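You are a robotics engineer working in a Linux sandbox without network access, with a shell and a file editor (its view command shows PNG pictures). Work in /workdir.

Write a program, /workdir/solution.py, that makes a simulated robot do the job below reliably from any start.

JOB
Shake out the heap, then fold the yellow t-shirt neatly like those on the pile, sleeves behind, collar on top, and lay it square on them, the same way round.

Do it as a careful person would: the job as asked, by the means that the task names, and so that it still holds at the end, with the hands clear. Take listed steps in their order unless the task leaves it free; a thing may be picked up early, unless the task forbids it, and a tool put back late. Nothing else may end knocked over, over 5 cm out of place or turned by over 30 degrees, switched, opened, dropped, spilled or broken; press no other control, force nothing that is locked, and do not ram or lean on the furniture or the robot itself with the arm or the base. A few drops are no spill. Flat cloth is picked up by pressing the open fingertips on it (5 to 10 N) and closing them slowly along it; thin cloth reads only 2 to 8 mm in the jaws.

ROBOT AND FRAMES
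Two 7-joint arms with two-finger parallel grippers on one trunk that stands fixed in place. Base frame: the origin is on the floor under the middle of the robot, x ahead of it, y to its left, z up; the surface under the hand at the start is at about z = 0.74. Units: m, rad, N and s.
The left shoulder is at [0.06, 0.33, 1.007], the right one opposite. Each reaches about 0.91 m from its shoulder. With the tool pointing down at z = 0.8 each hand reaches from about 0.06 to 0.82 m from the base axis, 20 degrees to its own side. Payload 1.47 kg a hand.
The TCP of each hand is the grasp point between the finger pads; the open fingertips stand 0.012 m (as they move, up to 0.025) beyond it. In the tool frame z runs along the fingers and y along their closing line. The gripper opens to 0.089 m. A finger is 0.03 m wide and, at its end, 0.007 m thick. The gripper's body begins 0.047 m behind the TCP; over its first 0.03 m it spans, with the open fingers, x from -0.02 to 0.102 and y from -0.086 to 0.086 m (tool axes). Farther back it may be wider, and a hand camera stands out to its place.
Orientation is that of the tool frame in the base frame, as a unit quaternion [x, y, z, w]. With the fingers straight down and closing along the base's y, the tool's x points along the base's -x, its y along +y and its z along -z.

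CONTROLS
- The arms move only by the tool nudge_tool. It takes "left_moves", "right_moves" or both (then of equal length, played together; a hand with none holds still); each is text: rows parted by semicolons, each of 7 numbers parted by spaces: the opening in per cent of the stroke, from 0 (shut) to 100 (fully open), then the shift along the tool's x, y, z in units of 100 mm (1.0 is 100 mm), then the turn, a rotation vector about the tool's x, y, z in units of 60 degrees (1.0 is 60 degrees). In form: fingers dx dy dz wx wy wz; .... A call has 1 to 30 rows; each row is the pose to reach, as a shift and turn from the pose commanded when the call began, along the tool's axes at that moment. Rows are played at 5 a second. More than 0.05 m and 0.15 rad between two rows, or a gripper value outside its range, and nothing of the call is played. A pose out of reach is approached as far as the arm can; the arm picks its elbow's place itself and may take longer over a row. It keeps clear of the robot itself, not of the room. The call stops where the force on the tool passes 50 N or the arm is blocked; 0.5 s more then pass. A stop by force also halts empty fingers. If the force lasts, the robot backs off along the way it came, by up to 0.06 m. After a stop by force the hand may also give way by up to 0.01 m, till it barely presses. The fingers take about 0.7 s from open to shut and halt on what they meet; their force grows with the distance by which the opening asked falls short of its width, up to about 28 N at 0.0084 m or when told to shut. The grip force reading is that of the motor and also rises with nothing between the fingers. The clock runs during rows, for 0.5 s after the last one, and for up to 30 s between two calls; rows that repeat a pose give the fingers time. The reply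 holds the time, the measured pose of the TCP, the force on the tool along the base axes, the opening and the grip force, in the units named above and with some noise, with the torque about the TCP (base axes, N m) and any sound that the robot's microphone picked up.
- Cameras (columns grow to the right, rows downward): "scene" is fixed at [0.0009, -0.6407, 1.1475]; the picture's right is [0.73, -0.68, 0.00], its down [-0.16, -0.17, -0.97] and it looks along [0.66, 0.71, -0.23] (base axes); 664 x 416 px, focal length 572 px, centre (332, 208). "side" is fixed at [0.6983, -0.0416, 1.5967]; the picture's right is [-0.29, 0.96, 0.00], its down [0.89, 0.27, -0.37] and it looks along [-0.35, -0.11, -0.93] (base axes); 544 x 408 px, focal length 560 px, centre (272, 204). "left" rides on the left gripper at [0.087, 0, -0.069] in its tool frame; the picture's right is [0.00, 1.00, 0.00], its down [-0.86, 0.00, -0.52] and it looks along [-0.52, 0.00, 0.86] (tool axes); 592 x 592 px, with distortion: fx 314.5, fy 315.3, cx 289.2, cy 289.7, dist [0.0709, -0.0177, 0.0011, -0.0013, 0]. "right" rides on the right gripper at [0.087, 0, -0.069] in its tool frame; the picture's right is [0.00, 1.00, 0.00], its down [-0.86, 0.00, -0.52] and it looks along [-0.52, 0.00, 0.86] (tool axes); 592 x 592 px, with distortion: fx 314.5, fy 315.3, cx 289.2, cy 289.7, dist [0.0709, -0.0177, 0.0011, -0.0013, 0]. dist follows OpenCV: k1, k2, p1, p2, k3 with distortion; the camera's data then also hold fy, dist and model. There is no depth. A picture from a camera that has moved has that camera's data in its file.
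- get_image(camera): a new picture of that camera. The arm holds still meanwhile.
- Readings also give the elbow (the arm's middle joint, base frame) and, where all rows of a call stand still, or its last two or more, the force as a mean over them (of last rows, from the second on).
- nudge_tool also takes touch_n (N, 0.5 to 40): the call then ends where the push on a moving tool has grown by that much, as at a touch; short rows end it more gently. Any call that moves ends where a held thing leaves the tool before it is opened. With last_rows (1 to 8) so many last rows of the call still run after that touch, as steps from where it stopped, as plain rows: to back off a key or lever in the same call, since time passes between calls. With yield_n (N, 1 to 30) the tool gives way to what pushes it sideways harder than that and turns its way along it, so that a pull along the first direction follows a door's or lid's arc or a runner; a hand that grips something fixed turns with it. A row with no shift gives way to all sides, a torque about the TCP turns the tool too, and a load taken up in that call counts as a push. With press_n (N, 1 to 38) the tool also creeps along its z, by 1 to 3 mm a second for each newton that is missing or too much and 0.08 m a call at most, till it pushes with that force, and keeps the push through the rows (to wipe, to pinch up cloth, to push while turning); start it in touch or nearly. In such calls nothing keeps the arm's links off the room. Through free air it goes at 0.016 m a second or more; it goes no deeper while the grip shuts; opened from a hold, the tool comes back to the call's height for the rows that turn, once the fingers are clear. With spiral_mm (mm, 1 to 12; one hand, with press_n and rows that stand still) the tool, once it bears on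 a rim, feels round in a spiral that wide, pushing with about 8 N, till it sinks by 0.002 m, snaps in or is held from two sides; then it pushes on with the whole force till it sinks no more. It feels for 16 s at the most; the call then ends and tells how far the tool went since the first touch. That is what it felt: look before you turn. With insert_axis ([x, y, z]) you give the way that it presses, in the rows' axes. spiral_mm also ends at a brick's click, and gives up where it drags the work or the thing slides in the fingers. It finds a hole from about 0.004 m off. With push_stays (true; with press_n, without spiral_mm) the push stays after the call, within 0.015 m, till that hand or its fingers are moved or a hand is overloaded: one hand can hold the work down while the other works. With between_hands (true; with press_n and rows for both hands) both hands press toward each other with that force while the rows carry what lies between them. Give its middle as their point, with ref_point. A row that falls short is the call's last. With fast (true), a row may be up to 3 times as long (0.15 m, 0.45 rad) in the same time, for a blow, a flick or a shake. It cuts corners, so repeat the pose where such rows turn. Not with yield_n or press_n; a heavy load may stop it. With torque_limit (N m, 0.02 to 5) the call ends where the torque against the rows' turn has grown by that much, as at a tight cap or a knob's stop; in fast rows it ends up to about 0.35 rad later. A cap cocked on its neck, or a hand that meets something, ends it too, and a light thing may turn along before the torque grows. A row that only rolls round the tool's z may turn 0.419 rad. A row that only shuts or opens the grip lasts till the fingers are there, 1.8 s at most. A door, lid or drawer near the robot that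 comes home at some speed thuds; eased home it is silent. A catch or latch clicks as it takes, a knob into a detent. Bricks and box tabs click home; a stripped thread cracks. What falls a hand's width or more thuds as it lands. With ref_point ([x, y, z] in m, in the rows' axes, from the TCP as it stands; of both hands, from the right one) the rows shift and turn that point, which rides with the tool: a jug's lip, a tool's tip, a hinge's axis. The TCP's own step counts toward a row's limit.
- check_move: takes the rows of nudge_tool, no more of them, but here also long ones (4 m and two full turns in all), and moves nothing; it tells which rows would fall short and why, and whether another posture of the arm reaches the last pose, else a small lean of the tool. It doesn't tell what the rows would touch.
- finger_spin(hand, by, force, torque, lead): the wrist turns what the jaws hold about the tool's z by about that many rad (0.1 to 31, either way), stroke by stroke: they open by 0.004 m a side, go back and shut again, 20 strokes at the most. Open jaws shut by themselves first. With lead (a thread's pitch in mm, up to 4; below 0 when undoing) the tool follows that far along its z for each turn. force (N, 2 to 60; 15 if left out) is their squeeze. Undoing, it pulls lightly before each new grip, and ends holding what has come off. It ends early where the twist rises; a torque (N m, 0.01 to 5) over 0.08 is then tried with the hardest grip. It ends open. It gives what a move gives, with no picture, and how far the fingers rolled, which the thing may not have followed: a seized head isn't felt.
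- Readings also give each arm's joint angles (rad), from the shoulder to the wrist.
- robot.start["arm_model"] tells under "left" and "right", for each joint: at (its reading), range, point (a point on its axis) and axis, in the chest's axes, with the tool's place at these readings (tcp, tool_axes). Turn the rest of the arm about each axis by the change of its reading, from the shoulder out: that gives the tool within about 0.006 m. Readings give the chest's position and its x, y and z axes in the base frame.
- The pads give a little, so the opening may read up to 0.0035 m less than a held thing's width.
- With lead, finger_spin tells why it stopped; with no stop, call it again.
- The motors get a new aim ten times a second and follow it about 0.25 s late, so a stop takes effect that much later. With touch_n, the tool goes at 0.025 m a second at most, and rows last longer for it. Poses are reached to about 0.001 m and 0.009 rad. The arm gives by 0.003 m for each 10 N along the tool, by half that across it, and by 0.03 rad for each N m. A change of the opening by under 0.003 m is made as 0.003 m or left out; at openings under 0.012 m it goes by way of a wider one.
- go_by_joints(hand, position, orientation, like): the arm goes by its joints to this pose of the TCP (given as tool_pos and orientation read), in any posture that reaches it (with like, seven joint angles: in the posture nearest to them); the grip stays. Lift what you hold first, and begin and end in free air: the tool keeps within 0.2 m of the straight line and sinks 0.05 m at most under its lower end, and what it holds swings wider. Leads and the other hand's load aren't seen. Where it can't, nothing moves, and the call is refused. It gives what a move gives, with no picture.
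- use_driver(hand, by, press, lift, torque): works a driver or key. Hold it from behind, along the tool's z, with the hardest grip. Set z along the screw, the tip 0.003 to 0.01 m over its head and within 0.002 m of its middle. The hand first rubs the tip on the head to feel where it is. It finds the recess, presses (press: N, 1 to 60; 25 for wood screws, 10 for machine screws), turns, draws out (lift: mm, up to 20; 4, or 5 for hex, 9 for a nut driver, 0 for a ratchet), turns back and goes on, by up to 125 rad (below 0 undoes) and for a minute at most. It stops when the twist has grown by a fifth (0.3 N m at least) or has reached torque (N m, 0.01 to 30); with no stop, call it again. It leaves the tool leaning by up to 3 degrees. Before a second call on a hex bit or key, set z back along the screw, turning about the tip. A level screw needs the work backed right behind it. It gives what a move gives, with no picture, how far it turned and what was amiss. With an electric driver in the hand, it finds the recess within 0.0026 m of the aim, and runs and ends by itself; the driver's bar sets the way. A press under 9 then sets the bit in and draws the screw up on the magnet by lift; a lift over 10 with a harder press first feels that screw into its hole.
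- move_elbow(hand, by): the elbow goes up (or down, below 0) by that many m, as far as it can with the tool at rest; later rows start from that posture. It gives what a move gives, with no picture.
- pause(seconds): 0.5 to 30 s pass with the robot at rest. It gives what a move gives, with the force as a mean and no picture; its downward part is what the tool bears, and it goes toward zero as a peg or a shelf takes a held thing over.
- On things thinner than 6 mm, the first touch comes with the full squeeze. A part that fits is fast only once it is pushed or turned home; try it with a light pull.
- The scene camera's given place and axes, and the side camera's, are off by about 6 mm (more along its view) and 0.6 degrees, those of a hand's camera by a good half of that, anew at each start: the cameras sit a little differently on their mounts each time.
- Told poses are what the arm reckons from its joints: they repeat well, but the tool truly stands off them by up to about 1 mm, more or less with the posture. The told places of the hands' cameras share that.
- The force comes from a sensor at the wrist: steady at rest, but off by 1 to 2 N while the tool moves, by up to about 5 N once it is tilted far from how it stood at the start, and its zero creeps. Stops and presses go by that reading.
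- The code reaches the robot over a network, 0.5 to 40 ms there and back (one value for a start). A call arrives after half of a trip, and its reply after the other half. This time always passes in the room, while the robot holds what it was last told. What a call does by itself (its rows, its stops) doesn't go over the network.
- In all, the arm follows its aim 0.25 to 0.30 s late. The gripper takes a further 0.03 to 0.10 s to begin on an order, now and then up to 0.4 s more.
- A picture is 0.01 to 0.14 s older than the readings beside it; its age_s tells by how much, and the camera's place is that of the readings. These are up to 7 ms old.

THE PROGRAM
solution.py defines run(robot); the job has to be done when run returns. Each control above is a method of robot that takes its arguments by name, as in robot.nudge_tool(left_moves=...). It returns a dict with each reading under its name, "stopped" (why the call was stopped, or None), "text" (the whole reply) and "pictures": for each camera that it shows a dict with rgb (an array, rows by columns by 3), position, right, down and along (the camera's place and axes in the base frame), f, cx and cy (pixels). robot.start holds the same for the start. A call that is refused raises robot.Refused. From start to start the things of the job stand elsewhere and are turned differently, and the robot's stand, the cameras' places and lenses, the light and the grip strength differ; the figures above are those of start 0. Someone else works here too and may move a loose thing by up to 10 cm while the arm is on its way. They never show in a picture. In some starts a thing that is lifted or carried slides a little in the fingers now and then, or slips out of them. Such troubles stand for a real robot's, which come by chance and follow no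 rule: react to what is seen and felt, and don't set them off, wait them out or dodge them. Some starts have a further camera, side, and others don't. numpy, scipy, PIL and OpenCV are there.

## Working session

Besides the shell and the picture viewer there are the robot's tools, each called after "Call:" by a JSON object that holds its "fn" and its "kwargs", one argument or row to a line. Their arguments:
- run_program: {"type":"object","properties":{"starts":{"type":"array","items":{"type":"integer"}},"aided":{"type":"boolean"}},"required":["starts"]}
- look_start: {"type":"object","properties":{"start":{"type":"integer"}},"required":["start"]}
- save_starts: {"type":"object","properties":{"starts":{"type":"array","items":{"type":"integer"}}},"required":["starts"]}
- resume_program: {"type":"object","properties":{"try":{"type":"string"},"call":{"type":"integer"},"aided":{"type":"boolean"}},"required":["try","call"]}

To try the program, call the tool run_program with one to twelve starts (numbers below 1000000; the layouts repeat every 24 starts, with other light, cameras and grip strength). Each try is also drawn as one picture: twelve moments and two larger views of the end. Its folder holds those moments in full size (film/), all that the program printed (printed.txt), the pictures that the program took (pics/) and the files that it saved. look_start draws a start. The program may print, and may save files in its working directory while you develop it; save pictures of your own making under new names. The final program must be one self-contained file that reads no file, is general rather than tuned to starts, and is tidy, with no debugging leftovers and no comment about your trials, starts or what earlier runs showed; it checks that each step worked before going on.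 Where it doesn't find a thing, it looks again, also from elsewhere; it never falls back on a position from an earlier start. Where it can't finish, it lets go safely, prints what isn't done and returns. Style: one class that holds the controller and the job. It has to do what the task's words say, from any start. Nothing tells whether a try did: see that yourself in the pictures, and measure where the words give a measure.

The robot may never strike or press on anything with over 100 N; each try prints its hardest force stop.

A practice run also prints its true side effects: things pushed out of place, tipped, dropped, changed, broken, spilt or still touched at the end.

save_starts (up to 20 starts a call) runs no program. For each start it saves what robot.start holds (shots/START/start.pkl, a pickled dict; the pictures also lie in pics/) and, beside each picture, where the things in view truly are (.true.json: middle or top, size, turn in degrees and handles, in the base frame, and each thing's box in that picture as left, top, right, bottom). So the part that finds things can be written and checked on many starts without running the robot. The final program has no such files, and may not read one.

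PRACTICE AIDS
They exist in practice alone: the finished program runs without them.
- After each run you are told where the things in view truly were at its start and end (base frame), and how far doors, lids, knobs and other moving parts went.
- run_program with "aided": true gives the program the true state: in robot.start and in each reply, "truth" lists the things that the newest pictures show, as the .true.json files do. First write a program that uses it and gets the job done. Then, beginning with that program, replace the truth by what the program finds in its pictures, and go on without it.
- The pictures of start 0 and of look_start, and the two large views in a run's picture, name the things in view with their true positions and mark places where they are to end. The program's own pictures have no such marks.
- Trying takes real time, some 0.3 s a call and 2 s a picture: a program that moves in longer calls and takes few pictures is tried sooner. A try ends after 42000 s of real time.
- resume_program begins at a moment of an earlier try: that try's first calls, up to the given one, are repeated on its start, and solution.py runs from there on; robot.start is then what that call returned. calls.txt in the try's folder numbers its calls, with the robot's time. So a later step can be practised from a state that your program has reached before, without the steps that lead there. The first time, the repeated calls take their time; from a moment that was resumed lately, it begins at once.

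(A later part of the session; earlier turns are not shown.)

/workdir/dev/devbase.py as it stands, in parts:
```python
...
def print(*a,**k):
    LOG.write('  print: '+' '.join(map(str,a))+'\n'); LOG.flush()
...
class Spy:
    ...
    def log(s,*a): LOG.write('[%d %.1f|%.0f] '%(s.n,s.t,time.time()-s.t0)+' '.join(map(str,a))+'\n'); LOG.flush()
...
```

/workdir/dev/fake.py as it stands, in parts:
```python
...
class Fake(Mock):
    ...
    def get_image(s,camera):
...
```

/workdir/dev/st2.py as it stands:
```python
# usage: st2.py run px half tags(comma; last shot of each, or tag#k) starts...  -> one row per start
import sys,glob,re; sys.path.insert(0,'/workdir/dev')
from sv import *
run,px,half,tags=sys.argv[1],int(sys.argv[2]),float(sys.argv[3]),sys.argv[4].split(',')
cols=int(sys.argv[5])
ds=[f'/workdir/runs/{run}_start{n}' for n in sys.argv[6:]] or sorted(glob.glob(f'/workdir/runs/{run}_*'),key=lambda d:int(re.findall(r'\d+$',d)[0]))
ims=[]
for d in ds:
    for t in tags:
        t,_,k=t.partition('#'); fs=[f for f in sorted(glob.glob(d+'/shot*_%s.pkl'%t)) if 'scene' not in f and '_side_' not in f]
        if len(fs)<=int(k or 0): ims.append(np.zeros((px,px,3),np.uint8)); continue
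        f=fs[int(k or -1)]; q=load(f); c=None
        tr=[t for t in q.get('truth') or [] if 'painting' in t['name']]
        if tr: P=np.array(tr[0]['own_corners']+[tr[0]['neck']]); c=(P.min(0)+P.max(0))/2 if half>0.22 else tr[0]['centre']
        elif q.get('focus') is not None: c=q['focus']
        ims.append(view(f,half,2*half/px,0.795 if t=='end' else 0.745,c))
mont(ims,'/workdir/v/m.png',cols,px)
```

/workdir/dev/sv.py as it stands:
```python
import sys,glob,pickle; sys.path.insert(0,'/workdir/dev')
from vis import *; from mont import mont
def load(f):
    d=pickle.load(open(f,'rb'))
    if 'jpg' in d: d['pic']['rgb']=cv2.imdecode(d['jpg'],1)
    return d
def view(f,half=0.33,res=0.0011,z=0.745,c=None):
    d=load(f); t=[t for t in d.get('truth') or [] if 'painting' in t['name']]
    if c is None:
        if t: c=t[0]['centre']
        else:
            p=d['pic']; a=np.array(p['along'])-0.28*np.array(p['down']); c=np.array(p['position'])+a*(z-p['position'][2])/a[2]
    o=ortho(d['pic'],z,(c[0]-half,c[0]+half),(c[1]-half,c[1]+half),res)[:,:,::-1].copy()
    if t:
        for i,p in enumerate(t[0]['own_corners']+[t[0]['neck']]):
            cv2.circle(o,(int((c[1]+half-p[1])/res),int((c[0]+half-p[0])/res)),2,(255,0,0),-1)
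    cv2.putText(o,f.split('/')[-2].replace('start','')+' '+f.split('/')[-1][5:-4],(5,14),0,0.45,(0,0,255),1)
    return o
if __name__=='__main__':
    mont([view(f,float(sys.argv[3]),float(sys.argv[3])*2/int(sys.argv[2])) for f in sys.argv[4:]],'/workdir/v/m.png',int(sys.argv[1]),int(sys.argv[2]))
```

View /workdir/v/b.png

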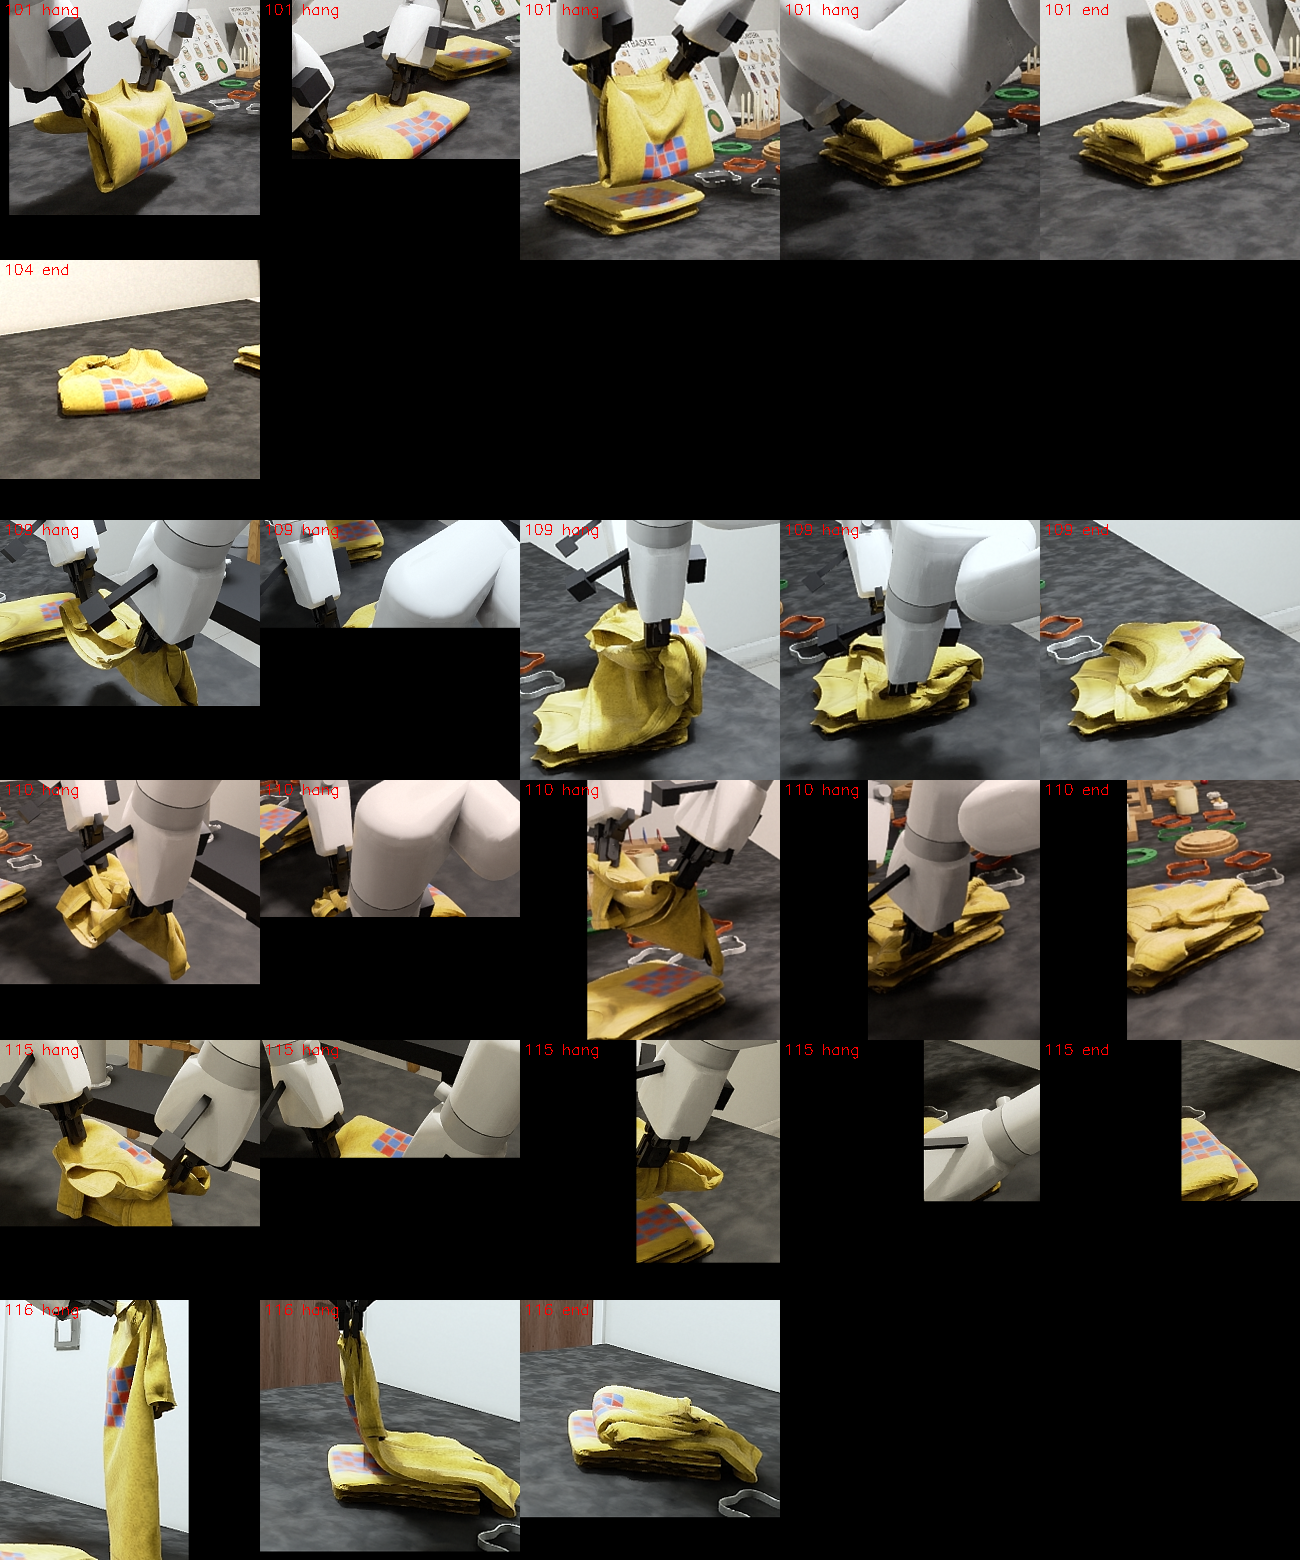

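```bash
cd /workdir/dev; grep -h "print: layout" ../runs/017_*/log.txt | cut -c1-90; python3 st2.py 017 300 0.29 'lay2' 4 74 80 85 92 ; cp ../v/m.png ../v/a.png; python3 st2.py 017 300 0.29 'lay3' 4 73 77 84 91; cp ../v/m.png ../v/b.png; python3 st2.py 018 300 0.29 'lay2' 4 98 104 108 110 116 101 109 115; python3 -c "
import cv2,numpy as np
a=[cv2.imread('/workdir/v/%s.png'%k) for k in 'abm']; cv2.imwrite('/workdir/v/a.png',np.vstack(a))"; grep -B9 -m1 "pic left lay2" ../runs/018_start101/log.txt | cut -c1-250
```

```text
  print: layout 0 0 {'lay': ((0.46, 1.22), [(0.46, 1.16), (0.29, 0.97)], 0.45), 'sleeve': 
  print: layout 1 1 {'lay': ((0.5, 1.21), [(0.42, 1.14), (0.28, 0.98)], 0.45), 'sleeve': 0
  print: layout 2 2 {'lay': ((0.51, 1.2), [(0.42, 1.14), (0.28, 0.98)], 0.2), 'sleeve': 0.
  print: layout 3 3 {'lay': ((0.46, 1.22), [(0.46, 1.16), (0.29, 0.97)], 0.45), 'sleeve': 
  print: layout 6 6 {'lay': ((0.46, 1.22), [(0.46, 1.16), (0.29, 0.97)], 0.45), 'sleeve': 
  print: layout 8 5 {'lay': ((0.51, 1.2), [(0.42, 1.14), (0.28, 0.98)], 0.2), 'sleeve': 0.
  print: layout 10 6 {'lay': ((0.46, 1.22), [(0.46, 1.16), (0.29, 0.97)], 0.45), 'sleeve':
  print: layout 12 7 {'lay': ((0.5, 1.21), [(0.42, 1.14), (0.28, 0.98)], 0.45), 'sleeve': 
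  print: layout 13 8 {'lay': ((0.51, 1.2), [(0.42, 1.14), (0.28, 0.98)], 0.2), 'sleeve': 0
  print: layout 14 9 {'lay': ((0.46, 1.22), [(0.46, 1.16), (0.29, 0.97)], 0.45), 'sleeve':
  print: layout 19 10 {'lay': ((0.5, 1.21), [(0.42, 1.14), (0.28, 0.98)], 0.45), 'sleeve':
  print: layout 20 11 {'lay': ((0.51, 1.2), [(0.42, 1.14), (0.28, 0.98)], 0.2), 'sleeve': 
[79 168.5|2654]   . nudge 13  L[0.534 0.296 1.280] F[0.0, -0.3, -0.2] g0.0029/22 q(-0.3 0.2 0.6 0.9 -0.2 2.0 1.7) R[0.530 0.015 1.278] F[0.1, -0.5, -1.1] g0.0036/4 q(0.6 0.3 0.0 0.9 -0.0 1.6 -0.9)
[80 171.1|2695]   . nudge 6 {'fast': True} L[0.534 0.296 1.281] F[0.3, -0.1, -0.3] g0.0029/22 q(-0.3 0.2 0.6 0.9 -0.2 2.0 1.7) R[0.530 0.016 1.277] F[0.2, -0.1, -0.7] g0.0036/3 q(0.6 0.3 0.0 0.9 -0.0 1.6 -0.9)
[81 173.9|2735]   . nudge 7  L[0.247 0.294 1.221] F[0.3, 0.2, -0.3] g0.0029/22 q(-0.5 -0.8 0.2 1.9 0.2 2.0 1.4) R[0.248 0.023 1.220] F[0.4, 0.2, -0.5] g0.0036/3 q(0.8 -0.1 0.3 1.4 0.0 1.8 -0.5)
[82 178.6|2827]   . nudge 19  L[0.732 0.298 0.773] F[-0.3, -0.2, 1.8] g0.0029/22 q(-0.2 1.0 0.5 1.2 -0.4 1.1 1.8) R[0.729 0.017 0.772] F[0.3, -0.1, 0.2] g0.0040/4 q(0.5 1.2 -0.0 0.8 0.0 0.9 -1.1)
[83 181.2|2858]   . nudge 4  L[0.742 0.298 0.823] F[-0.5, 0.1, 0.1] g0.0288/0 q(-0.2 1.0 0.5 1.1 -0.4 1.2 1.8) R[0.738 0.016 0.821] F[-0.1, 0.1, -0.5] g0.0288/0 q(0.5 1.1 -0.0 0.8 0.0 1.0 -1.1)
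[84 182.9|2862]   . nudge 1 {'fast': True} L[0.743 0.297 0.890] F[-0.1, 0.1, 0.0] g0.0288/0 q(-0.2 0.9 0.5 1.0 -0.4 1.3 1.8) R[0.736 0.016 0.885] F[0.0, 0.3, -0.3] g0.0288/0 q(0.5 1.0 -0.0 0.9 0.0 1.0 -1.1)
[85 186.4|2870]   . go_by 1 {'hand': 'right', 'like': '[-0.197 0.300 0.000 1.800 0.000 1.100 0.203]'} R[0.360 -0.389 1.104] F[0.2, 0.0, -0.4] g0.0288/0 q(-0.2 -0.6 -0.0 2.2 -0.0 1.5 0.2)
[86 189.0|2875]   . go_by 1 {'hand': 'left', 'like': '[0.725 0.300 0.000 1.800 0.000 1.100 0.725]'} L[0.374 0.160 1.197] F[0.3, 0.6, 0.5] g0.0288/0 q(0.7 -0.7 -0.0 2.1 -0.4 1.3 0.7)
[87 190.2|2877]   . nudge 3 {'fast': True} L[0.375 0.161 1.196] F[0.4, 0.2, 0.3] g0.0883/0 q(0.7 -0.7 -0.0 2.1 -0.4 1.3 0.7) R[0.361 -0.391 1.105] F[0.1, 0.1, 0.0] g0.0883/0 q(-0.2 -0.6 -0.0 2.2 -0.0 1.5 0.2)
[88 190.2|2878]   pic left lay2 [0.749 0.311 0.753 0.753 0.002 0.750 0.411 -0.037 0.741 0.472 0.330 0.749] [0.327 0.151 0.742] 0.91 0.773 [0.449 0.360 0.411 -0.050 0.757 0.005 0.754 0.310]
```

View /workdir/v/a.png

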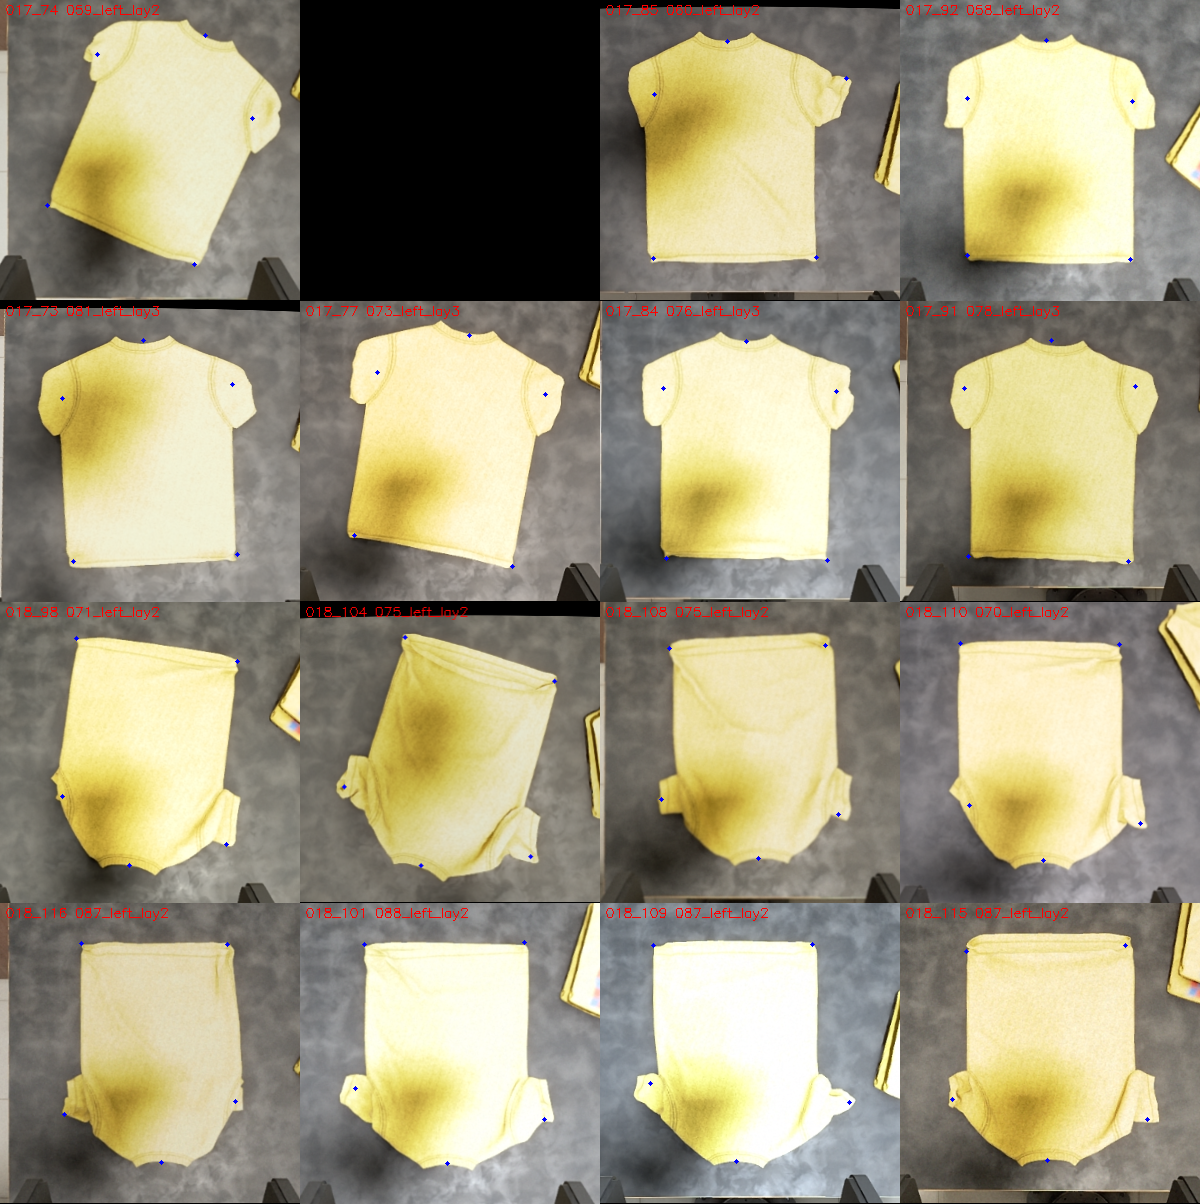

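```bash
cd /workdir/dev; for n in 101 108 109 115; do grep -h "pic left half\|pic right end" ../runs/018_start$n/log.txt | sed 's/\[[^]]*\] \[[^]]*\] \([0-9.]* [0-9.]*\) .*/ \1/' | cut -c1-80; done; python3 st2.py 017 380 0.14 'half,turned#0' 4 72 73 77 82 84 91; grep -A14 "pic left half" ../runs/017_start72/log.txt | cut -c1-220; grep -B12 -A9 "sides" ../runs/018_start101/log.txt | tail -12 | cut -c1-250
```

```text
[147 294.6|3981]   pic left half  0.31 0.787
[167 326.1|4429]   pic left half2  0.3 0.787
[190 362.5|4792]   pic right end  0.29 0.829
[140 265.3|3326]   pic left half  0.31 0.786
[160 292.9|3799]   pic left half2  0.31 0.788
[183 325.8|4360]   pic right end  0.29 0.825
[151 291.1|3583]   pic left half  0.33 0.79
[171 321.2|4091]   pic left half2  0.3 0.785
[194 357.7|4574]   pic right end  0.26 0.836
[151 288.8|3584]   pic left half  0.32 0.783
[171 321.9|4213]   pic left half2  0.26 0.781
[197 365.2|4691]   pic right end  0.26 0.819
[158 286.1|2886]   pic left half [0.336 0.030 0.755 0.320 0.099 0.750 0.448 0.105 0.750 0.439 0.038 0.753] [0.311 0.068 0.758] 0.28 0.776 [0.308 0.147 0.315 -0.019 0.511 -0.034 0.509 0.165]
  print: namespace(origin=array([0.51897935, 0.06918246]), up=array([-0.99979932, -0.02003308]), half=np.float64(0.10450000000000001), length=np.float64(0.22200000000000003))
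  print: goal namespace(origin=array([0.47, 0.07]), up=array([ 1.00000000e+00, -2.22044605e-16]))
[159 290.6|2896]   . go_by 1 {'hand': 'left', 'like': '[0.647 0.300 0.000 1.800 0.000 1.100 -2.259]'} L[0.408 0.067 0.894] F[0.1, -0.4, 0.0] g0.0883/0 q(0.7 -0.0 -0.1 2.3 -0.0 0.9 -2.3)
[160 291.4|2898]   . nudge 1 {'fast': True} L[0.409 0.067 0.895] F[-0.3, -0.3, -0.7] g0.0883/0 q(0.7 -0.0 -0.1 2.3 -0.0 0.9 -2.3) R[0.360 -0.480 1.104] F[0.1, 0.2, 0.4] g0.0883/0 q(-0.4 -0.5 -0.0 2.1 -0.0 1.5 -0.1)
[161 293.1|2910]   . nudge 5  L[0.407 0.067 0.784] F[-0.3, -0.4, -0.1] g0.0883/0 q(0.6 0.2 0.0 2.4 -0.0 0.6 -2.2)
[162 294.4|2945]   . nudge 4 {'press_n': 8} L[0.407 0.067 0.770] F[0.0, -0.6, 1.0] g0.0883/0 q(0.6 0.3 0.0 2.4 -0.0 0.5 -2.2)
[163 295.8|2990]   . nudge 4 {'press_n': 8} L[0.408 0.066 0.763] F[-0.4, -0.4, 4.7] g0.0892/1 q(0.6 0.3 0.0 2.4 -0.0 0.5 -2.2)
[164 297.1|3040]   . nudge 4 {'press_n': 8} L[0.408 0.066 0.762] F[-0.9, -0.2, 7.8] g0.0896/3 q(0.6 0.3 0.0 2.4 -0.0 0.5 -2.2)
[165 301.8|3224]   . nudge 21 {'press_n': 8} L[0.461 0.069 0.759] F[-0.7, -0.4, 7.3] g0.0909/4 q(1.0 0.4 -0.4 2.2 0.3 0.6 0.2)
[166 303.2|3269]   . nudge 4 {'press_n': 8} L[0.470 0.071 0.759] F[-1.4, -0.3, 7.0] g0.0909/4 q(1.1 0.5 -0.5 2.2 0.4 0.6 0.7)
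[167 304.2|3294]   . nudge 3  L[0.468 0.072 0.815] F[-0.7, 0.1, -0.9] g0.0883/0 q(1.1 0.3 -0.6 2.2 0.3 0.7 0.8)
[167 304.2|3294]   >> stopped in row 3 (left hand): the held thing left the tool; the commanded pose is now the measured one
[168 304.9|3299]   . nudge 1 {'fast': True} L[0.468 0.072 0.894] F[-0.3, -1.0, -0.9] g0.0883/0 q(1.1 0.2 -0.6 2.1 0.1 0.9 0.9)
[169 306.3|3302]   . go_by 1 {'hand': 'left', 'like': '[0.724 0.300 0.000 1.800 0.000 1.100 0.724]'} L[0.428 0.070 1.129] F[0.0, -0.2, 0.0] g0.0883/0 q(0.7 -0.3 -0.0 1.9 -0.2 1.2 0.8)
  print: namespace(centre=array([ 0.71254873, -0.1804648 ]), up=array([ 0.95116633, -0.3086788 ]), width=np.float64(0.17440000000000003), length=np.float64(0.2151), mark=array([ 0.65714329, -0.16248426]))
  print: {'sleeve': 0.72, 'swing': 0.9, 'catch': 0.035, 'tilt': 0.04, 'over': 0.02, 'sweep': 0.025, 'far': 0.02, 'share': 0.75, 'pitch': 0.5, 'stilt': 0.35, 'scatch': 0.03, 'taut': 0.003}
  print: sides {'left': np.float64(0.062), 'right': np.float64(-0.07100000000000001)} [np.float64(0.0), np.float64(0.0)]
[172 334.7|4441]   . go_by 1 {'hand': 'left', 'like': '[-0.017 0.300 0.000 1.800 0.000 1.100 0.043]'} L[0.668 0.254 0.893] F[0.5, 0.2, 0.5] g0.0888/0 q(-0.2 0.5 0.3 1.6 0.2 1.0 -0.0)
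[173 336.3|4443]   . go_by 1 {'hand': 'right', 'like': '[0.449 0.300 0.000 1.800 0.000 1.100 0.388]'} R[0.679 0.056 0.893] F[0.4, -0.3, -0.2] g0.0888/0 q(0.3 1.0 0.3 0.9 0.1 1.1 0.4)
[174 337.6|4445]   . nudge 1 {'fast': True} L[0.667 0.257 0.894] F[0.5, 0.1, 0.6] g0.0475/0 q(-0.2 0.5 0.3 1.6 0.2 1.0 -0.0) R[0.679 0.055 0.893] F[0.5, 0.0, -0.6] g0.0480/0 q(0.3 1.0 0.3 0.9 0.1 1.1 0.4)
[175 339.6|4453]   . nudge 3  L[0.666 0.257 0.785] F[0.4, 0.1, -0.1] g0.0475/0 q(-0.2 0.7 0.3 1.7 0.2 0.8 -0.1) R[0.679 0.055 0.786] F[0.1, 0.1, -0.5] g0.0480/0 q(0.3 1.1 0.3 1.0 0.1 0.9 0.3)
[176 341.0|4468]   . nudge 4 {'press_n': 7} L[0.667 0.252 0.773] F[0.6, -0.2, 0.2] g0.0475/0 q(-0.2 0.7 0.3 1.6 0.2 0.8 -0.1) R[0.680 0.059 0.774] F[0.7, -0.3, -0.3] g0.0480/0 q(0.3 1.1 0.3 1.0 0.1 0.9 0.3)
[177 342.4|4491]   . nudge 4 {'press_n': 7} L[0.668 0.251 0.771] F[-2.3, 2.6, 6.6] g0.0484/1 q(-0.2 0.7 0.3 1.6 0.2 0.8 -0.1) R[0.680 0.061 0.771] F[-2.0, -3.1, 6.0] g0.0484/1 q(0.3 1.1 0.3 1.0 0.1 0.9 0.3)
[178 345.2|4557]   . nudge 10 {'press_n': 7} L[0.669 0.228 0.768] F[0.7, 1.2, 5.3] g0.0043/22 q(-0.1 0.7 0.3 1.6 0.2 0.7 -0.1) R[0.678 0.085 0.769] F[1.4, -0.9, 4.8] g0.0043/22 q(0.4 1.2 0.3 0.9 0.1 1.0 0.4)
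[179 347.8|4602]   . nudge 10  L[0.575 0.232 0.995] F[1.0, 0.3, -0.2] g0.0043/22 q(-0.5 -0.2 0.7 2.3 0.7 0.5 -0.4) R[0.584 0.077 0.993] F[0.0, 0.1, -1.6] g0.0043/22 q(0.6 0.3 0.0 1.9 -0.0 0.4 0.6)
[180 351.4|4655]   . nudge 11  L[0.685 -0.089 0.984] F[0.5, -0.1, 0.1] g0.0043/22 q(0.1 0.7 0.6 1.4 -0.2 0.6 0.3) R[0.634 -0.237 0.984] F[0.6, -0.1, -1.2] g0.0043/22 q(0.3 0.0 -0.1 2.2 0.3 0.3 0.3)
```

View /workdir/v/m.png

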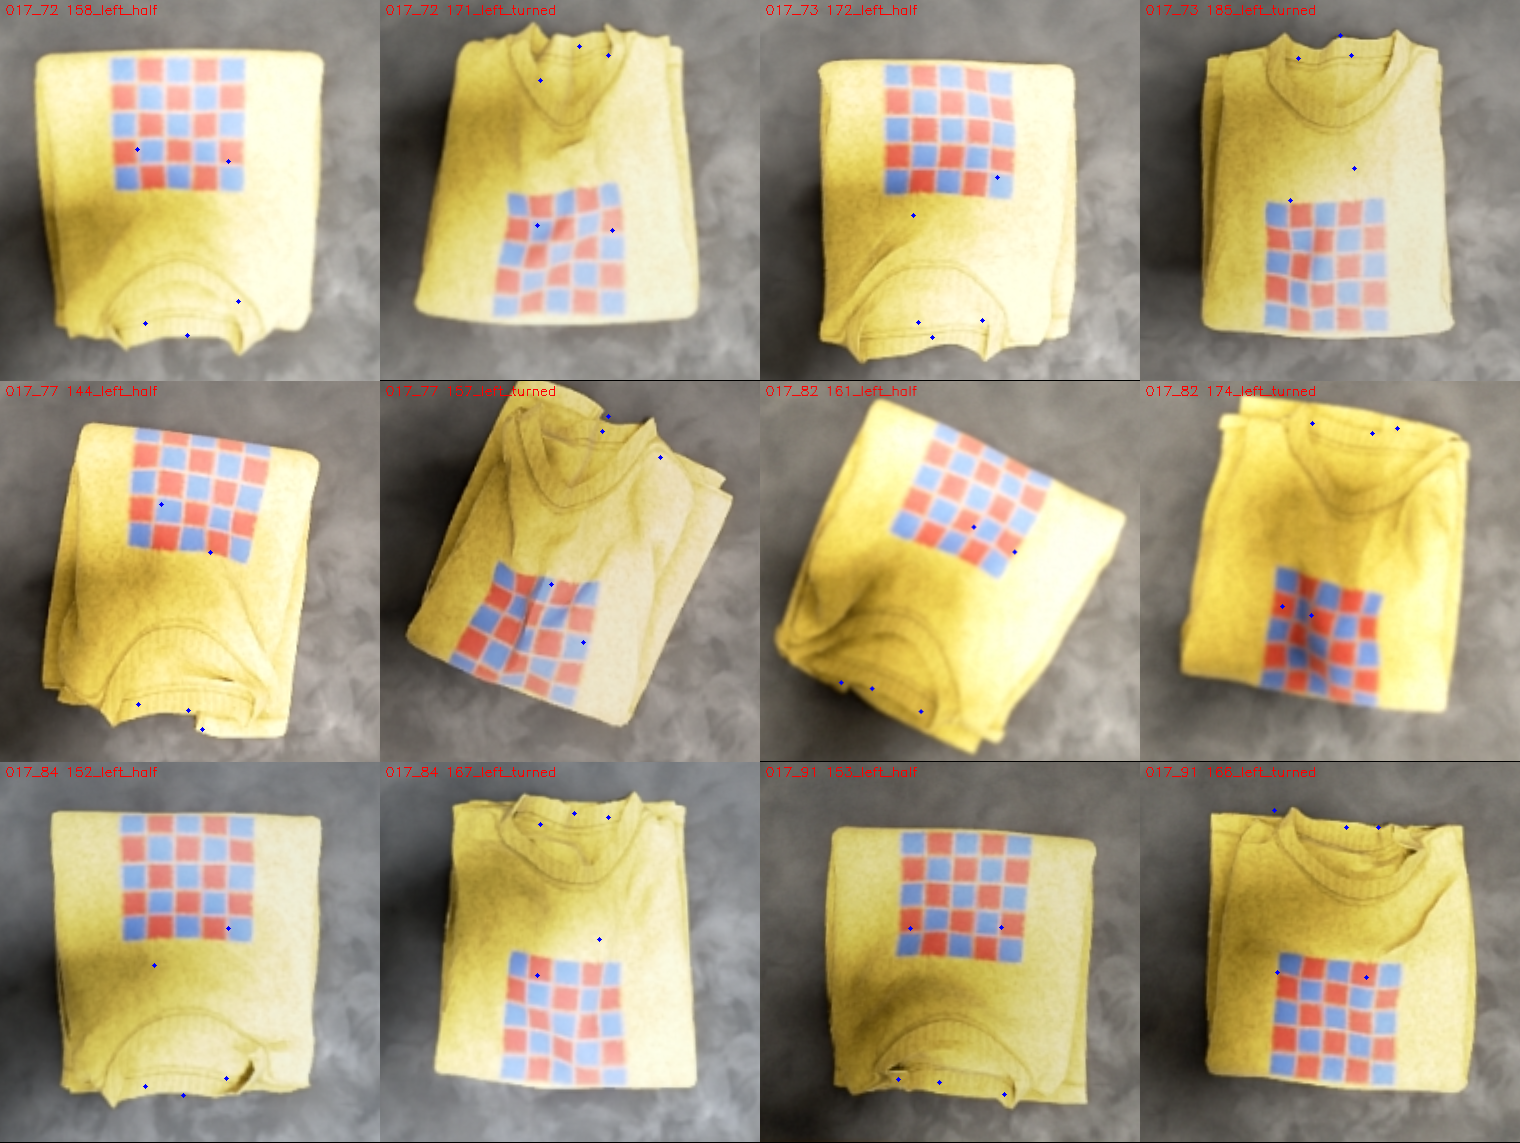

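```bash
cd /workdir; cat > solution.py <<'E'
import time
def run(robot):
    a=time.time()
    for i in range(12): robot.get_image(camera='left')
    print(a,time.time(),sorted(robot.start.keys()))
E
```

```text
(no output)
```

Call:
{"fn": "resume_program", "kwargs": {
  "try": "018_start96",
  "call": 12
}}

```text
start 96: the program ran to its end; ended at 22 s after 12 calls; force stops 0; side effects: none; picture: runs/019_start96/film.png
truly, at the start (base frame, m): yellow painting t-shirt middle [0.581, -0.052, 0.772], its own corners (two of the hem, then the upper outer ends) [[0.66, -0.063, 0.741], [0.587, -0.057, 0.741], [0.551, 0.054, 0.741], [0.621, -0.138, 0.741]], the middle of its top edge [0.503, -0.015, 0.745], 21% lying open; folded yellow t-shirt middle [0.646, -0.321, 0.771], turned -99.0 degrees; folded yellow t-shirt middle [0.656, -0.324, 0.75], turned -101.0 degrees; white wavy ring middle [0.59, -0.567, 0.745], turned -38.0 degrees
truly, at the end (base frame, m): yellow painting t-shirt middle [0.581, -0.052, 0.772], its own corners (two of the hem, then the upper outer ends) [[0.66, -0.063, 0.741], [0.587, -0.057, 0.741], [0.551, 0.054, 0.741], [0.621, -0.138, 0.741]], the middle of its top edge [0.503, -0.015, 0.745], 21% lying open; folded yellow t-shirt middle [0.646, -0.321, 0.771], turned -99.0 degrees; folded yellow t-shirt middle [0.656, -0.324, 0.75], turned -101.0 degrees
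1798684983.5516436 1798684994.3355763 ['arm_model', 'chest axes', 'chest position', 'left_elbow', 'left_finger_gap', 'left_force', 'left_grip_force', 'left_joint angles', 'left_orientation', 'left_tool_pos', 'left_torque', 'pictures', 'right_elbow', 'right_finger_gap', 'right_force', 'right_grip_force', 'right_joint angles', 'right_orientation', 'right_tool_pos', 'right_torque', 'stopped', 't', 'taken', 'text']
```

Call:
{"fn": "resume_program", "kwargs": {
  "try": "018_start97",
  "call": 12
}}

```text
start 97: the program ran to its end; ended at 21 s after 12 calls; force stops 0; side effects: none; picture: runs/020_start97/film.png
truly, at the start (base frame, m): yellow painting t-shirt middle [0.463, 0.067, 0.772], its own corners (two of the hem, then the upper outer ends) [[0.542, 0.062, 0.741], [0.469, 0.063, 0.741], [0.426, 0.172, 0.741], [0.508, -0.016, 0.741]], the middle of its top edge [0.382, 0.1, 0.745], 21% lying open; folded yellow t-shirt middle [0.613, -0.133, 0.771], turned -107.0 degrees; folded yellow t-shirt middle [0.623, -0.132, 0.75], turned -109.0 degrees
truly, at the end (base frame, m): yellow painting t-shirt middle [0.463, 0.067, 0.772], its own corners (two of the hem, then the upper outer ends) [[0.542, 0.062, 0.741], [0.469, 0.063, 0.741], [0.426, 0.172, 0.741], [0.508, -0.016, 0.741]], the middle of its top edge [0.382, 0.1, 0.745], 21% lying open; folded yellow t-shirt middle [0.613, -0.133, 0.771], turned -107.0 degrees; folded yellow t-shirt middle [0.623, -0.132, 0.75], turned -109.0 degrees
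1798685080.9649122 1798685089.3279986 ['arm_model', 'chest axes', 'chest position', 'left_elbow', 'left_finger_gap', 'left_force', 'left_grip_force', 'left_joint angles', 'left_orientation', 'left_tool_pos', 'left_torque', 'pictures', 'right_elbow', 'right_finger_gap', 'right_force', 'right_grip_force', 'right_joint angles', 'right_orientation', 'right_tool_pos', 'right_torque', 'stopped', 't', 'taken', 'text']
```

```bash
cd /workdir; ls runs | tail -3; cat runs/019*/printed.txt runs/020*/printed.txt
```

```text
018_start99
019_start96
020_start97
1798684983.5516436 1798684994.3355763 ['arm_model', 'chest axes', 'chest position', 'left_elbow', 'left_finger_gap', 'left_force', 'left_grip_force', 'left_joint angles', 'left_orientation', 'left_tool_pos', 'left_torque', 'pictures', 'right_elbow', 'right_finger_gap', 'right_force', 'right_grip_force', 'right_joint angles', 'right_orientation', 'right_tool_pos', 'right_torque', 'stopped', 't', 'taken', 'text']
1798685080.9649122 1798685089.3279986 ['arm_model', 'chest axes', 'chest position', 'left_elbow', 'left_finger_gap', 'left_force', 'left_grip_force', 'left_joint angles', 'left_orientation', 'left_tool_pos', 'left_torque', 'pictures', 'right_elbow', 'right_finger_gap', 'right_force', 'right_grip_force', 'right_joint angles', 'right_orientation', 'right_tool_pos', 'right_torque', 'stopped', 't', 'taken', 'text']
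```

```bash
cd /workdir/runs; ls -d 01[2-8]* | wc -l; for d in 01[2-8]*; do grep -B2 "held thing left" $d/log.txt | grep -v "^--" | paste - - - | grep -v "press_n': [6-9].*g0.08\|press_n': [4-9].*g0.09" | cut -c1-420 | sed "s/^/$d /; s/q([^)]*)//g"; done; python3 - <<'E'
import glob,pickle,numpy as np
for d in sorted(glob.glob('/workdir/runs/01[2-8]*')):
    P=[];H=[]
    for f in sorted(glob.glob(d+'/shot*.pkl')):
        q=pickle.load(open(f,'rb'))
        for t in q.get('truth') or []:
            if 'folded' in t['name'] and t['centre'][2]>0.76: P.append((q['n'],q['tag'],*t['centre'][:2],t['yaw']))
            if 'painting' in t['name'] and q['tag'] in('over','calr','heap'): H.append(t['centre'][:2])
    for a,b in zip(P,P[1:]):
        if np.hypot(a[2]-b[2],a[3]-b[3])>0.004 or abs(a[4]-b[4])>2: print(d[-12:],'pile',a,b)
    if H and np.ptp(H,axis=0).max()>0.004: print(d[-12:],'heap',H[0],H[-1])
E
```

```text
76
013_start2 [97 188.7|2638]   . nudge 9 {'press_n': 13} L[0.500 0.305 0.755] F[-0.9, 0.5, 11.5] g0.0911/2 	[98 189.9|2657]   . nudge 3  L[0.497 0.306 0.810] F[0.3, 0.1, 0.1] g0.0884/0 	[98 189.9|2657]   >> stopped in row 3 (left hand): the held thing left the tool; the commanded pose is now the measured one
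015_start43 [109 194.7|1989]   . nudge 10 {'press_n': 7} L[0.371 0.272 0.770] F[-1.0, -1.2, 9.7] g0.0041/4  R[0.372 0.134 0.770] F[-1.8, -0.4, 8.2] g0.0024/4 	[110 199.2|2091]   . nudge 18  L[0.759 0.282 0.784] F[-0.4, -0.5, 0.3] g0.0035/4  R[0.753 0.132 0.777] F[0.8, 2.1, 0.1] g0.0008/0 	[110 199.2|209
018_start96 [129 288.9|4670]   . nudge 4 {'press_n': 7} L[0.672 0.212 0.763] F[-0.5, 0.8, 7.4] g0.0448/1  R[0.677 -0.191 0.771] F[-1.1, 0.1, 7.2] g0.0448/1 	[130 291.4|4718]   . nudge 10 {'press_n': 7} L[0.671 0.211 0.765] F[0.0, 0.2, 1.6] g0.0195/0  R[0.676 -0.190 0.774] F[-1.0, 0.0, 3.3] g0.0195/1 	[130
018_start99 [112 249.2|4213]   . nudge 4 {'press_n': 7} L[0.675 0.359 0.763] F[-0.5, -0.3, 6.0] g0.0448/0  R[0.676 -0.027 0.768] F[-1.0, 0.4, 7.0] g0.0448/1 	[113 250.4|4245]   . nudge 10 {'press_n': 7} L[0.675 0.360 0.764] F[-0.4, 0.4, 0.5] g0.0368/0  R[0.675 -0.026 0.770] F[-1.0, 0.6, 2.3] g0.0355/1 	[1
018_start99 [125 271.2|4393]   . nudge 4 {'press_n': 7} L[0.681 0.361 0.763] F[-3.9, 0.5, 8.0] g0.0448/2  R[0.679 -0.028 0.768] F[-1.3, 0.1, 7.3] g0.0448/1 	[126 272.3|4413]   . nudge 10 {'press_n': 7} L[0.681 0.360 0.764] F[0.0, 0.5, 0.6] g0.0371/0  R[0.678 -0.027 0.770] F[-0.7, 0.9, 1.9] g0.0376/0 	[126
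/016_start56 heap [0.565, 0.36] [0.569, 0.361]
018_start101 pile (185, 'hang', 0.713, -0.182, -107.0) (190, 'end', 0.716, -0.179, -106.0)
018_start104 pile (15, 'calr', 0.538, 0.064, -69.0) (167, 'pile', 0.55, 0.055, -85.0)
018_start115 pile (15, 'calr', 0.742, -0.193, -94.0) (161, 'hang', 0.793, -0.208, -102.0)
```

```bash
cd /workdir/runs; for d in 016_* 017_* 018_*; do python3 - $d <<'E'
import sys,re
d=sys.argv[1]; L=open(d+'/log.txt').read().split('\n')
m=re.search(r"'catch': ([\d.]+), 'tilt': ([\d.]+)",'\n'.join(L))
for i,l in enumerate(L):
    if 'print: spots' in l and l.rstrip().endswith('}'):
        pr=[x for x in L[i:i+14] if 'press_n' in x]
        k=[j for j,x in enumerate(pr) if 'nudge 11' in x or 'nudge 10' in x]
        if not k: continue
        f=lambda x:' '.join('%s z%s F%s g%s'%(a,z,F,g) for a,z,F,g in re.findall(r'([LR])\[\S+ \S+ (\S+)\] F(\[.*?\]) g(\S+)',x))
        print(d[2:3],d[9:],m and m.groups(),'|',' '.join(re.findall(r'[LR]\[\S+ \S+ (\S+)\]',pr[k[0]-1])),'|',f(pr[k[0]]))
E
done
```

```text
6 48 ('0.032', '0.08') | 0.768 0.769 | L z0.771 F[2.3, 0.4, 6.5] g0.0053/5 R z0.771 F[2.1, -0.7, 6.3] g0.0043/6
6 49 ('0.032', '0.0') | 0.771 0.773 | L z0.772 F[1.9, 0.0, 5.6] g0.0039/8 R z0.775 F[1.5, -1.1, 6.3] g0.0039/8
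6 50 ('0.032', '0.0') | 0.767 0.770 | L z0.769 F[2.1, -0.9, 5.6] g0.0057/6 R z0.772 F[1.6, -1.5, 6.9] g0.0036/3
6 51 ('0.024', '0.0') | 0.767 0.771 | L z0.770 F[1.4, -0.1, 5.5] g0.0036/5 R z0.772 F[0.7, -3.0, 5.5] g0.0028/4
6 53 ('0.024', '0.08') | 0.766 0.768 | L z0.768 F[0.8, 0.3, 6.4] g0.0000/23 R z0.771 F[1.6, -0.4, 6.5] g0.0035/4
6 53 ('0.024', '0.08') | 0.767 0.768 | L z0.768 F[1.8, 0.0, 6.0] g0.0035/3 R z0.770 F[0.9, -1.3, 6.0] g0.0000/23
6 53 ('0.024', '0.08') | 0.766 0.768 | L z0.768 F[2.1, 0.3, 6.6] g0.0051/7 R z0.769 F[1.8, -0.2, 5.7] g0.0000/23
6 56 ('0.032', '0.0') | 0.767 0.768 | L z0.770 F[2.0, -0.7, 5.2] g0.0053/2 R z0.770 F[2.5, 0.3, 6.7] g0.0043/4
6 58 ('0.032', '0.08') | 0.766 0.769 | L z0.769 F[1.6, -1.0, 5.7] g0.0050/7 R z0.770 F[2.2, -1.3, 5.6] g0.0040/4
6 60 ('0.032', '0.08') | 0.767 0.766 | L z0.769 F[2.3, 1.8, 8.0] g0.0045/4 R z0.769 F[2.0, -0.5, 6.8] g0.0035/6
6 61 ('0.024', '0.0') | 0.769 0.769 | L z0.771 F[1.0, 1.0, 6.1] g0.0010/0 R z0.770 F[-0.3, -0.4, 5.6] g0.0007/0
6 61 ('0.024', '0.0') | 0.768 0.768 | L z0.770 F[2.1, 1.3, 6.0] g0.0028/4 R z0.769 F[0.2, -0.4, 5.8] g0.0000/0
6 61 ('0.024', '0.0') | 0.768 0.767 | L z0.769 F[1.9, 0.6, 5.9] g0.0028/4 R z0.768 F[-1.1, -0.4, 6.0] g0.0000/20
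6 62 ('0.032', '0.0') | 0.766 0.770 | L z0.768 F[2.0, -0.1, 6.2] g0.0016/28 R z0.771 F[1.6, -0.4, 5.8] g0.0023/28
6 67 ('0.032', '0.08') | 0.767 0.769 | L z0.770 F[2.0, 0.3, 6.4] g0.0038/9 R z0.771 F[1.6, -0.4, 6.7] g0.0053/6
6 68 ('0.024', '0.08') | 0.767 0.770 | L z0.770 F[2.0, 0.5, 5.9] g0.0042/4 R z0.773 F[-0.2, -1.2, 6.2] g0.0015/27
7 72 ('0.032', '0.04') | 0.767 0.769 | L z0.770 F[2.1, -0.1, 6.2] g0.0043/5 R z0.772 F[1.9, -0.5, 6.6] g0.0036/6
7 73 ('0.037', '0.04') | 0.766 0.769 | L z0.768 F[1.1, 0.0, 6.4] g0.0040/22 R z0.772 F[1.9, 0.3, 6.8] g0.0048/5
7 74 ('0.032', '0.04') | 0.766 0.768 | L z0.769 F[2.1, -0.8, 5.6] g0.0051/6 R z0.771 F[1.7, -1.0, 6.6] g0.0038/3
7 75 ('0.037', '0.04') | 0.766 0.770 | L z0.769 F[1.8, -0.7, 6.4] g0.0059/8 R z0.771 F[0.5, -0.8, 7.0] g0.0000/17
7 75 ('0.037', '0.04') | 0.766 0.769 | L z0.768 F[1.5, 0.1, 6.4] g0.0043/21 R z0.770 F[0.4, -0.9, 7.2] g0.0003/0
7 75 ('0.037', '0.04') | 0.766 0.768 | L z0.768 F[1.1, 0.3, 6.2] g0.0043/21 R z0.769 F[1.9, -2.5, 5.6] g0.0000/17
7 77 ('0.032', '0.04') | 0.766 0.768 | L z0.769 F[0.6, -0.1, 7.3] g0.0032/6 R z0.770 F[1.1, 1.2, 5.9] g0.0032/4
7 82 ('0.032', '0.04') | 0.765 0.768 | L z0.767 F[1.9, -1.0, 5.8] g0.0042/5 R z0.769 F[0.5, -2.6, 6.9] g0.0019/28
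7 84 ('0.037', '0.04') | 0.768 0.766 | L z0.770 F[1.8, 1.4, 5.9] g0.0037/5 R z0.768 F[2.2, 0.7, 6.7] g0.0037/25
7 85 ('0.032', '0.04') | 0.768 0.770 | L z0.771 F[0.6, 0.8, 6.3] g0.0024/28 R z0.772 F[1.3, -0.6, 5.7] g0.0024/28
7 86 ('0.037', '0.04') | 0.765 0.773 | L z0.768 F[2.1, 0.2, 6.7] g0.0047/7 R z0.772 F[0.2, -2.1, 5.4] g0.0015/0
7 91 ('0.032', '0.04') | 0.766 0.769 | L z0.769 F[1.3, 0.2, 6.0] g0.0048/5 R z0.771 F[1.8, -0.7, 6.8] g0.0041/6
7 92 ('0.037', '0.04') | 0.767 0.768 | L z0.769 F[2.2, -0.5, 6.8] g0.0040/28 R z0.771 F[2.2, -0.7, 6.2] g0.0040/10
8 101 ('0.035', '0.04') | 0.766 0.768 | L z0.769 F[-0.6, -0.4, 9.1] g0.0040/22 R z0.771 F[-2.3, -0.6, 8.4] g0.0040/22
8 104 ('0.035', '0.04') | 0.765 0.767 | L z0.768 F[-1.3, 1.1, 6.5] g0.0048/4 R z0.770 F[-1.7, 0.2, 7.0] g0.0053/6
8 108 ('0.035', '0.04') | 0.768 0.765 | L z0.770 F[-2.8, 0.6, 8.9] g0.0044/3 R z0.769 F[-2.4, 0.5, 7.3] g0.0064/6
8 109 ('0.035', '0.04') | 0.767 0.769 | L z0.769 F[-1.3, -0.1, 7.2] g0.0036/28 R z0.771 F[-2.7, -0.2, 6.2] g0.0036/9
8 110 ('0.035', '0.04') | 0.767 0.767 | L z0.770 F[-3.0, -0.1, 8.4] g0.0036/7 R z0.769 F[0.0, 0.6, 5.7] g0.0036/28
8 116 ('0.035', '0.04') | 0.766 0.767 | L z0.770 F[-2.6, 0.0, 7.9] g0.0063/7 R z0.768 F[-3.7, -0.4, 6.0] g0.0052/7
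8 98 ('0.035', '0.04') | 0.767 0.767 | L z0.770 F[-0.6, 0.7, 4.9] g0.0000/23 R z0.770 F[-2.4, -0.5, 8.0] g0.0047/7
8 98 ('0.035', '0.04') | 0.766 0.768 | L z0.769 F[0.0, -0.1, 6.2] g0.0000/23 R z0.771 F[-1.9, 0.2, 6.8] g0.0053/6
8 98 ('0.035', '0.04') | 0.766 0.767 | L z0.769 F[-1.4, 0.9, 6.8] g0.0000/23 R z0.770 F[-1.8, -0.4, 7.6] g0.0053/7
```

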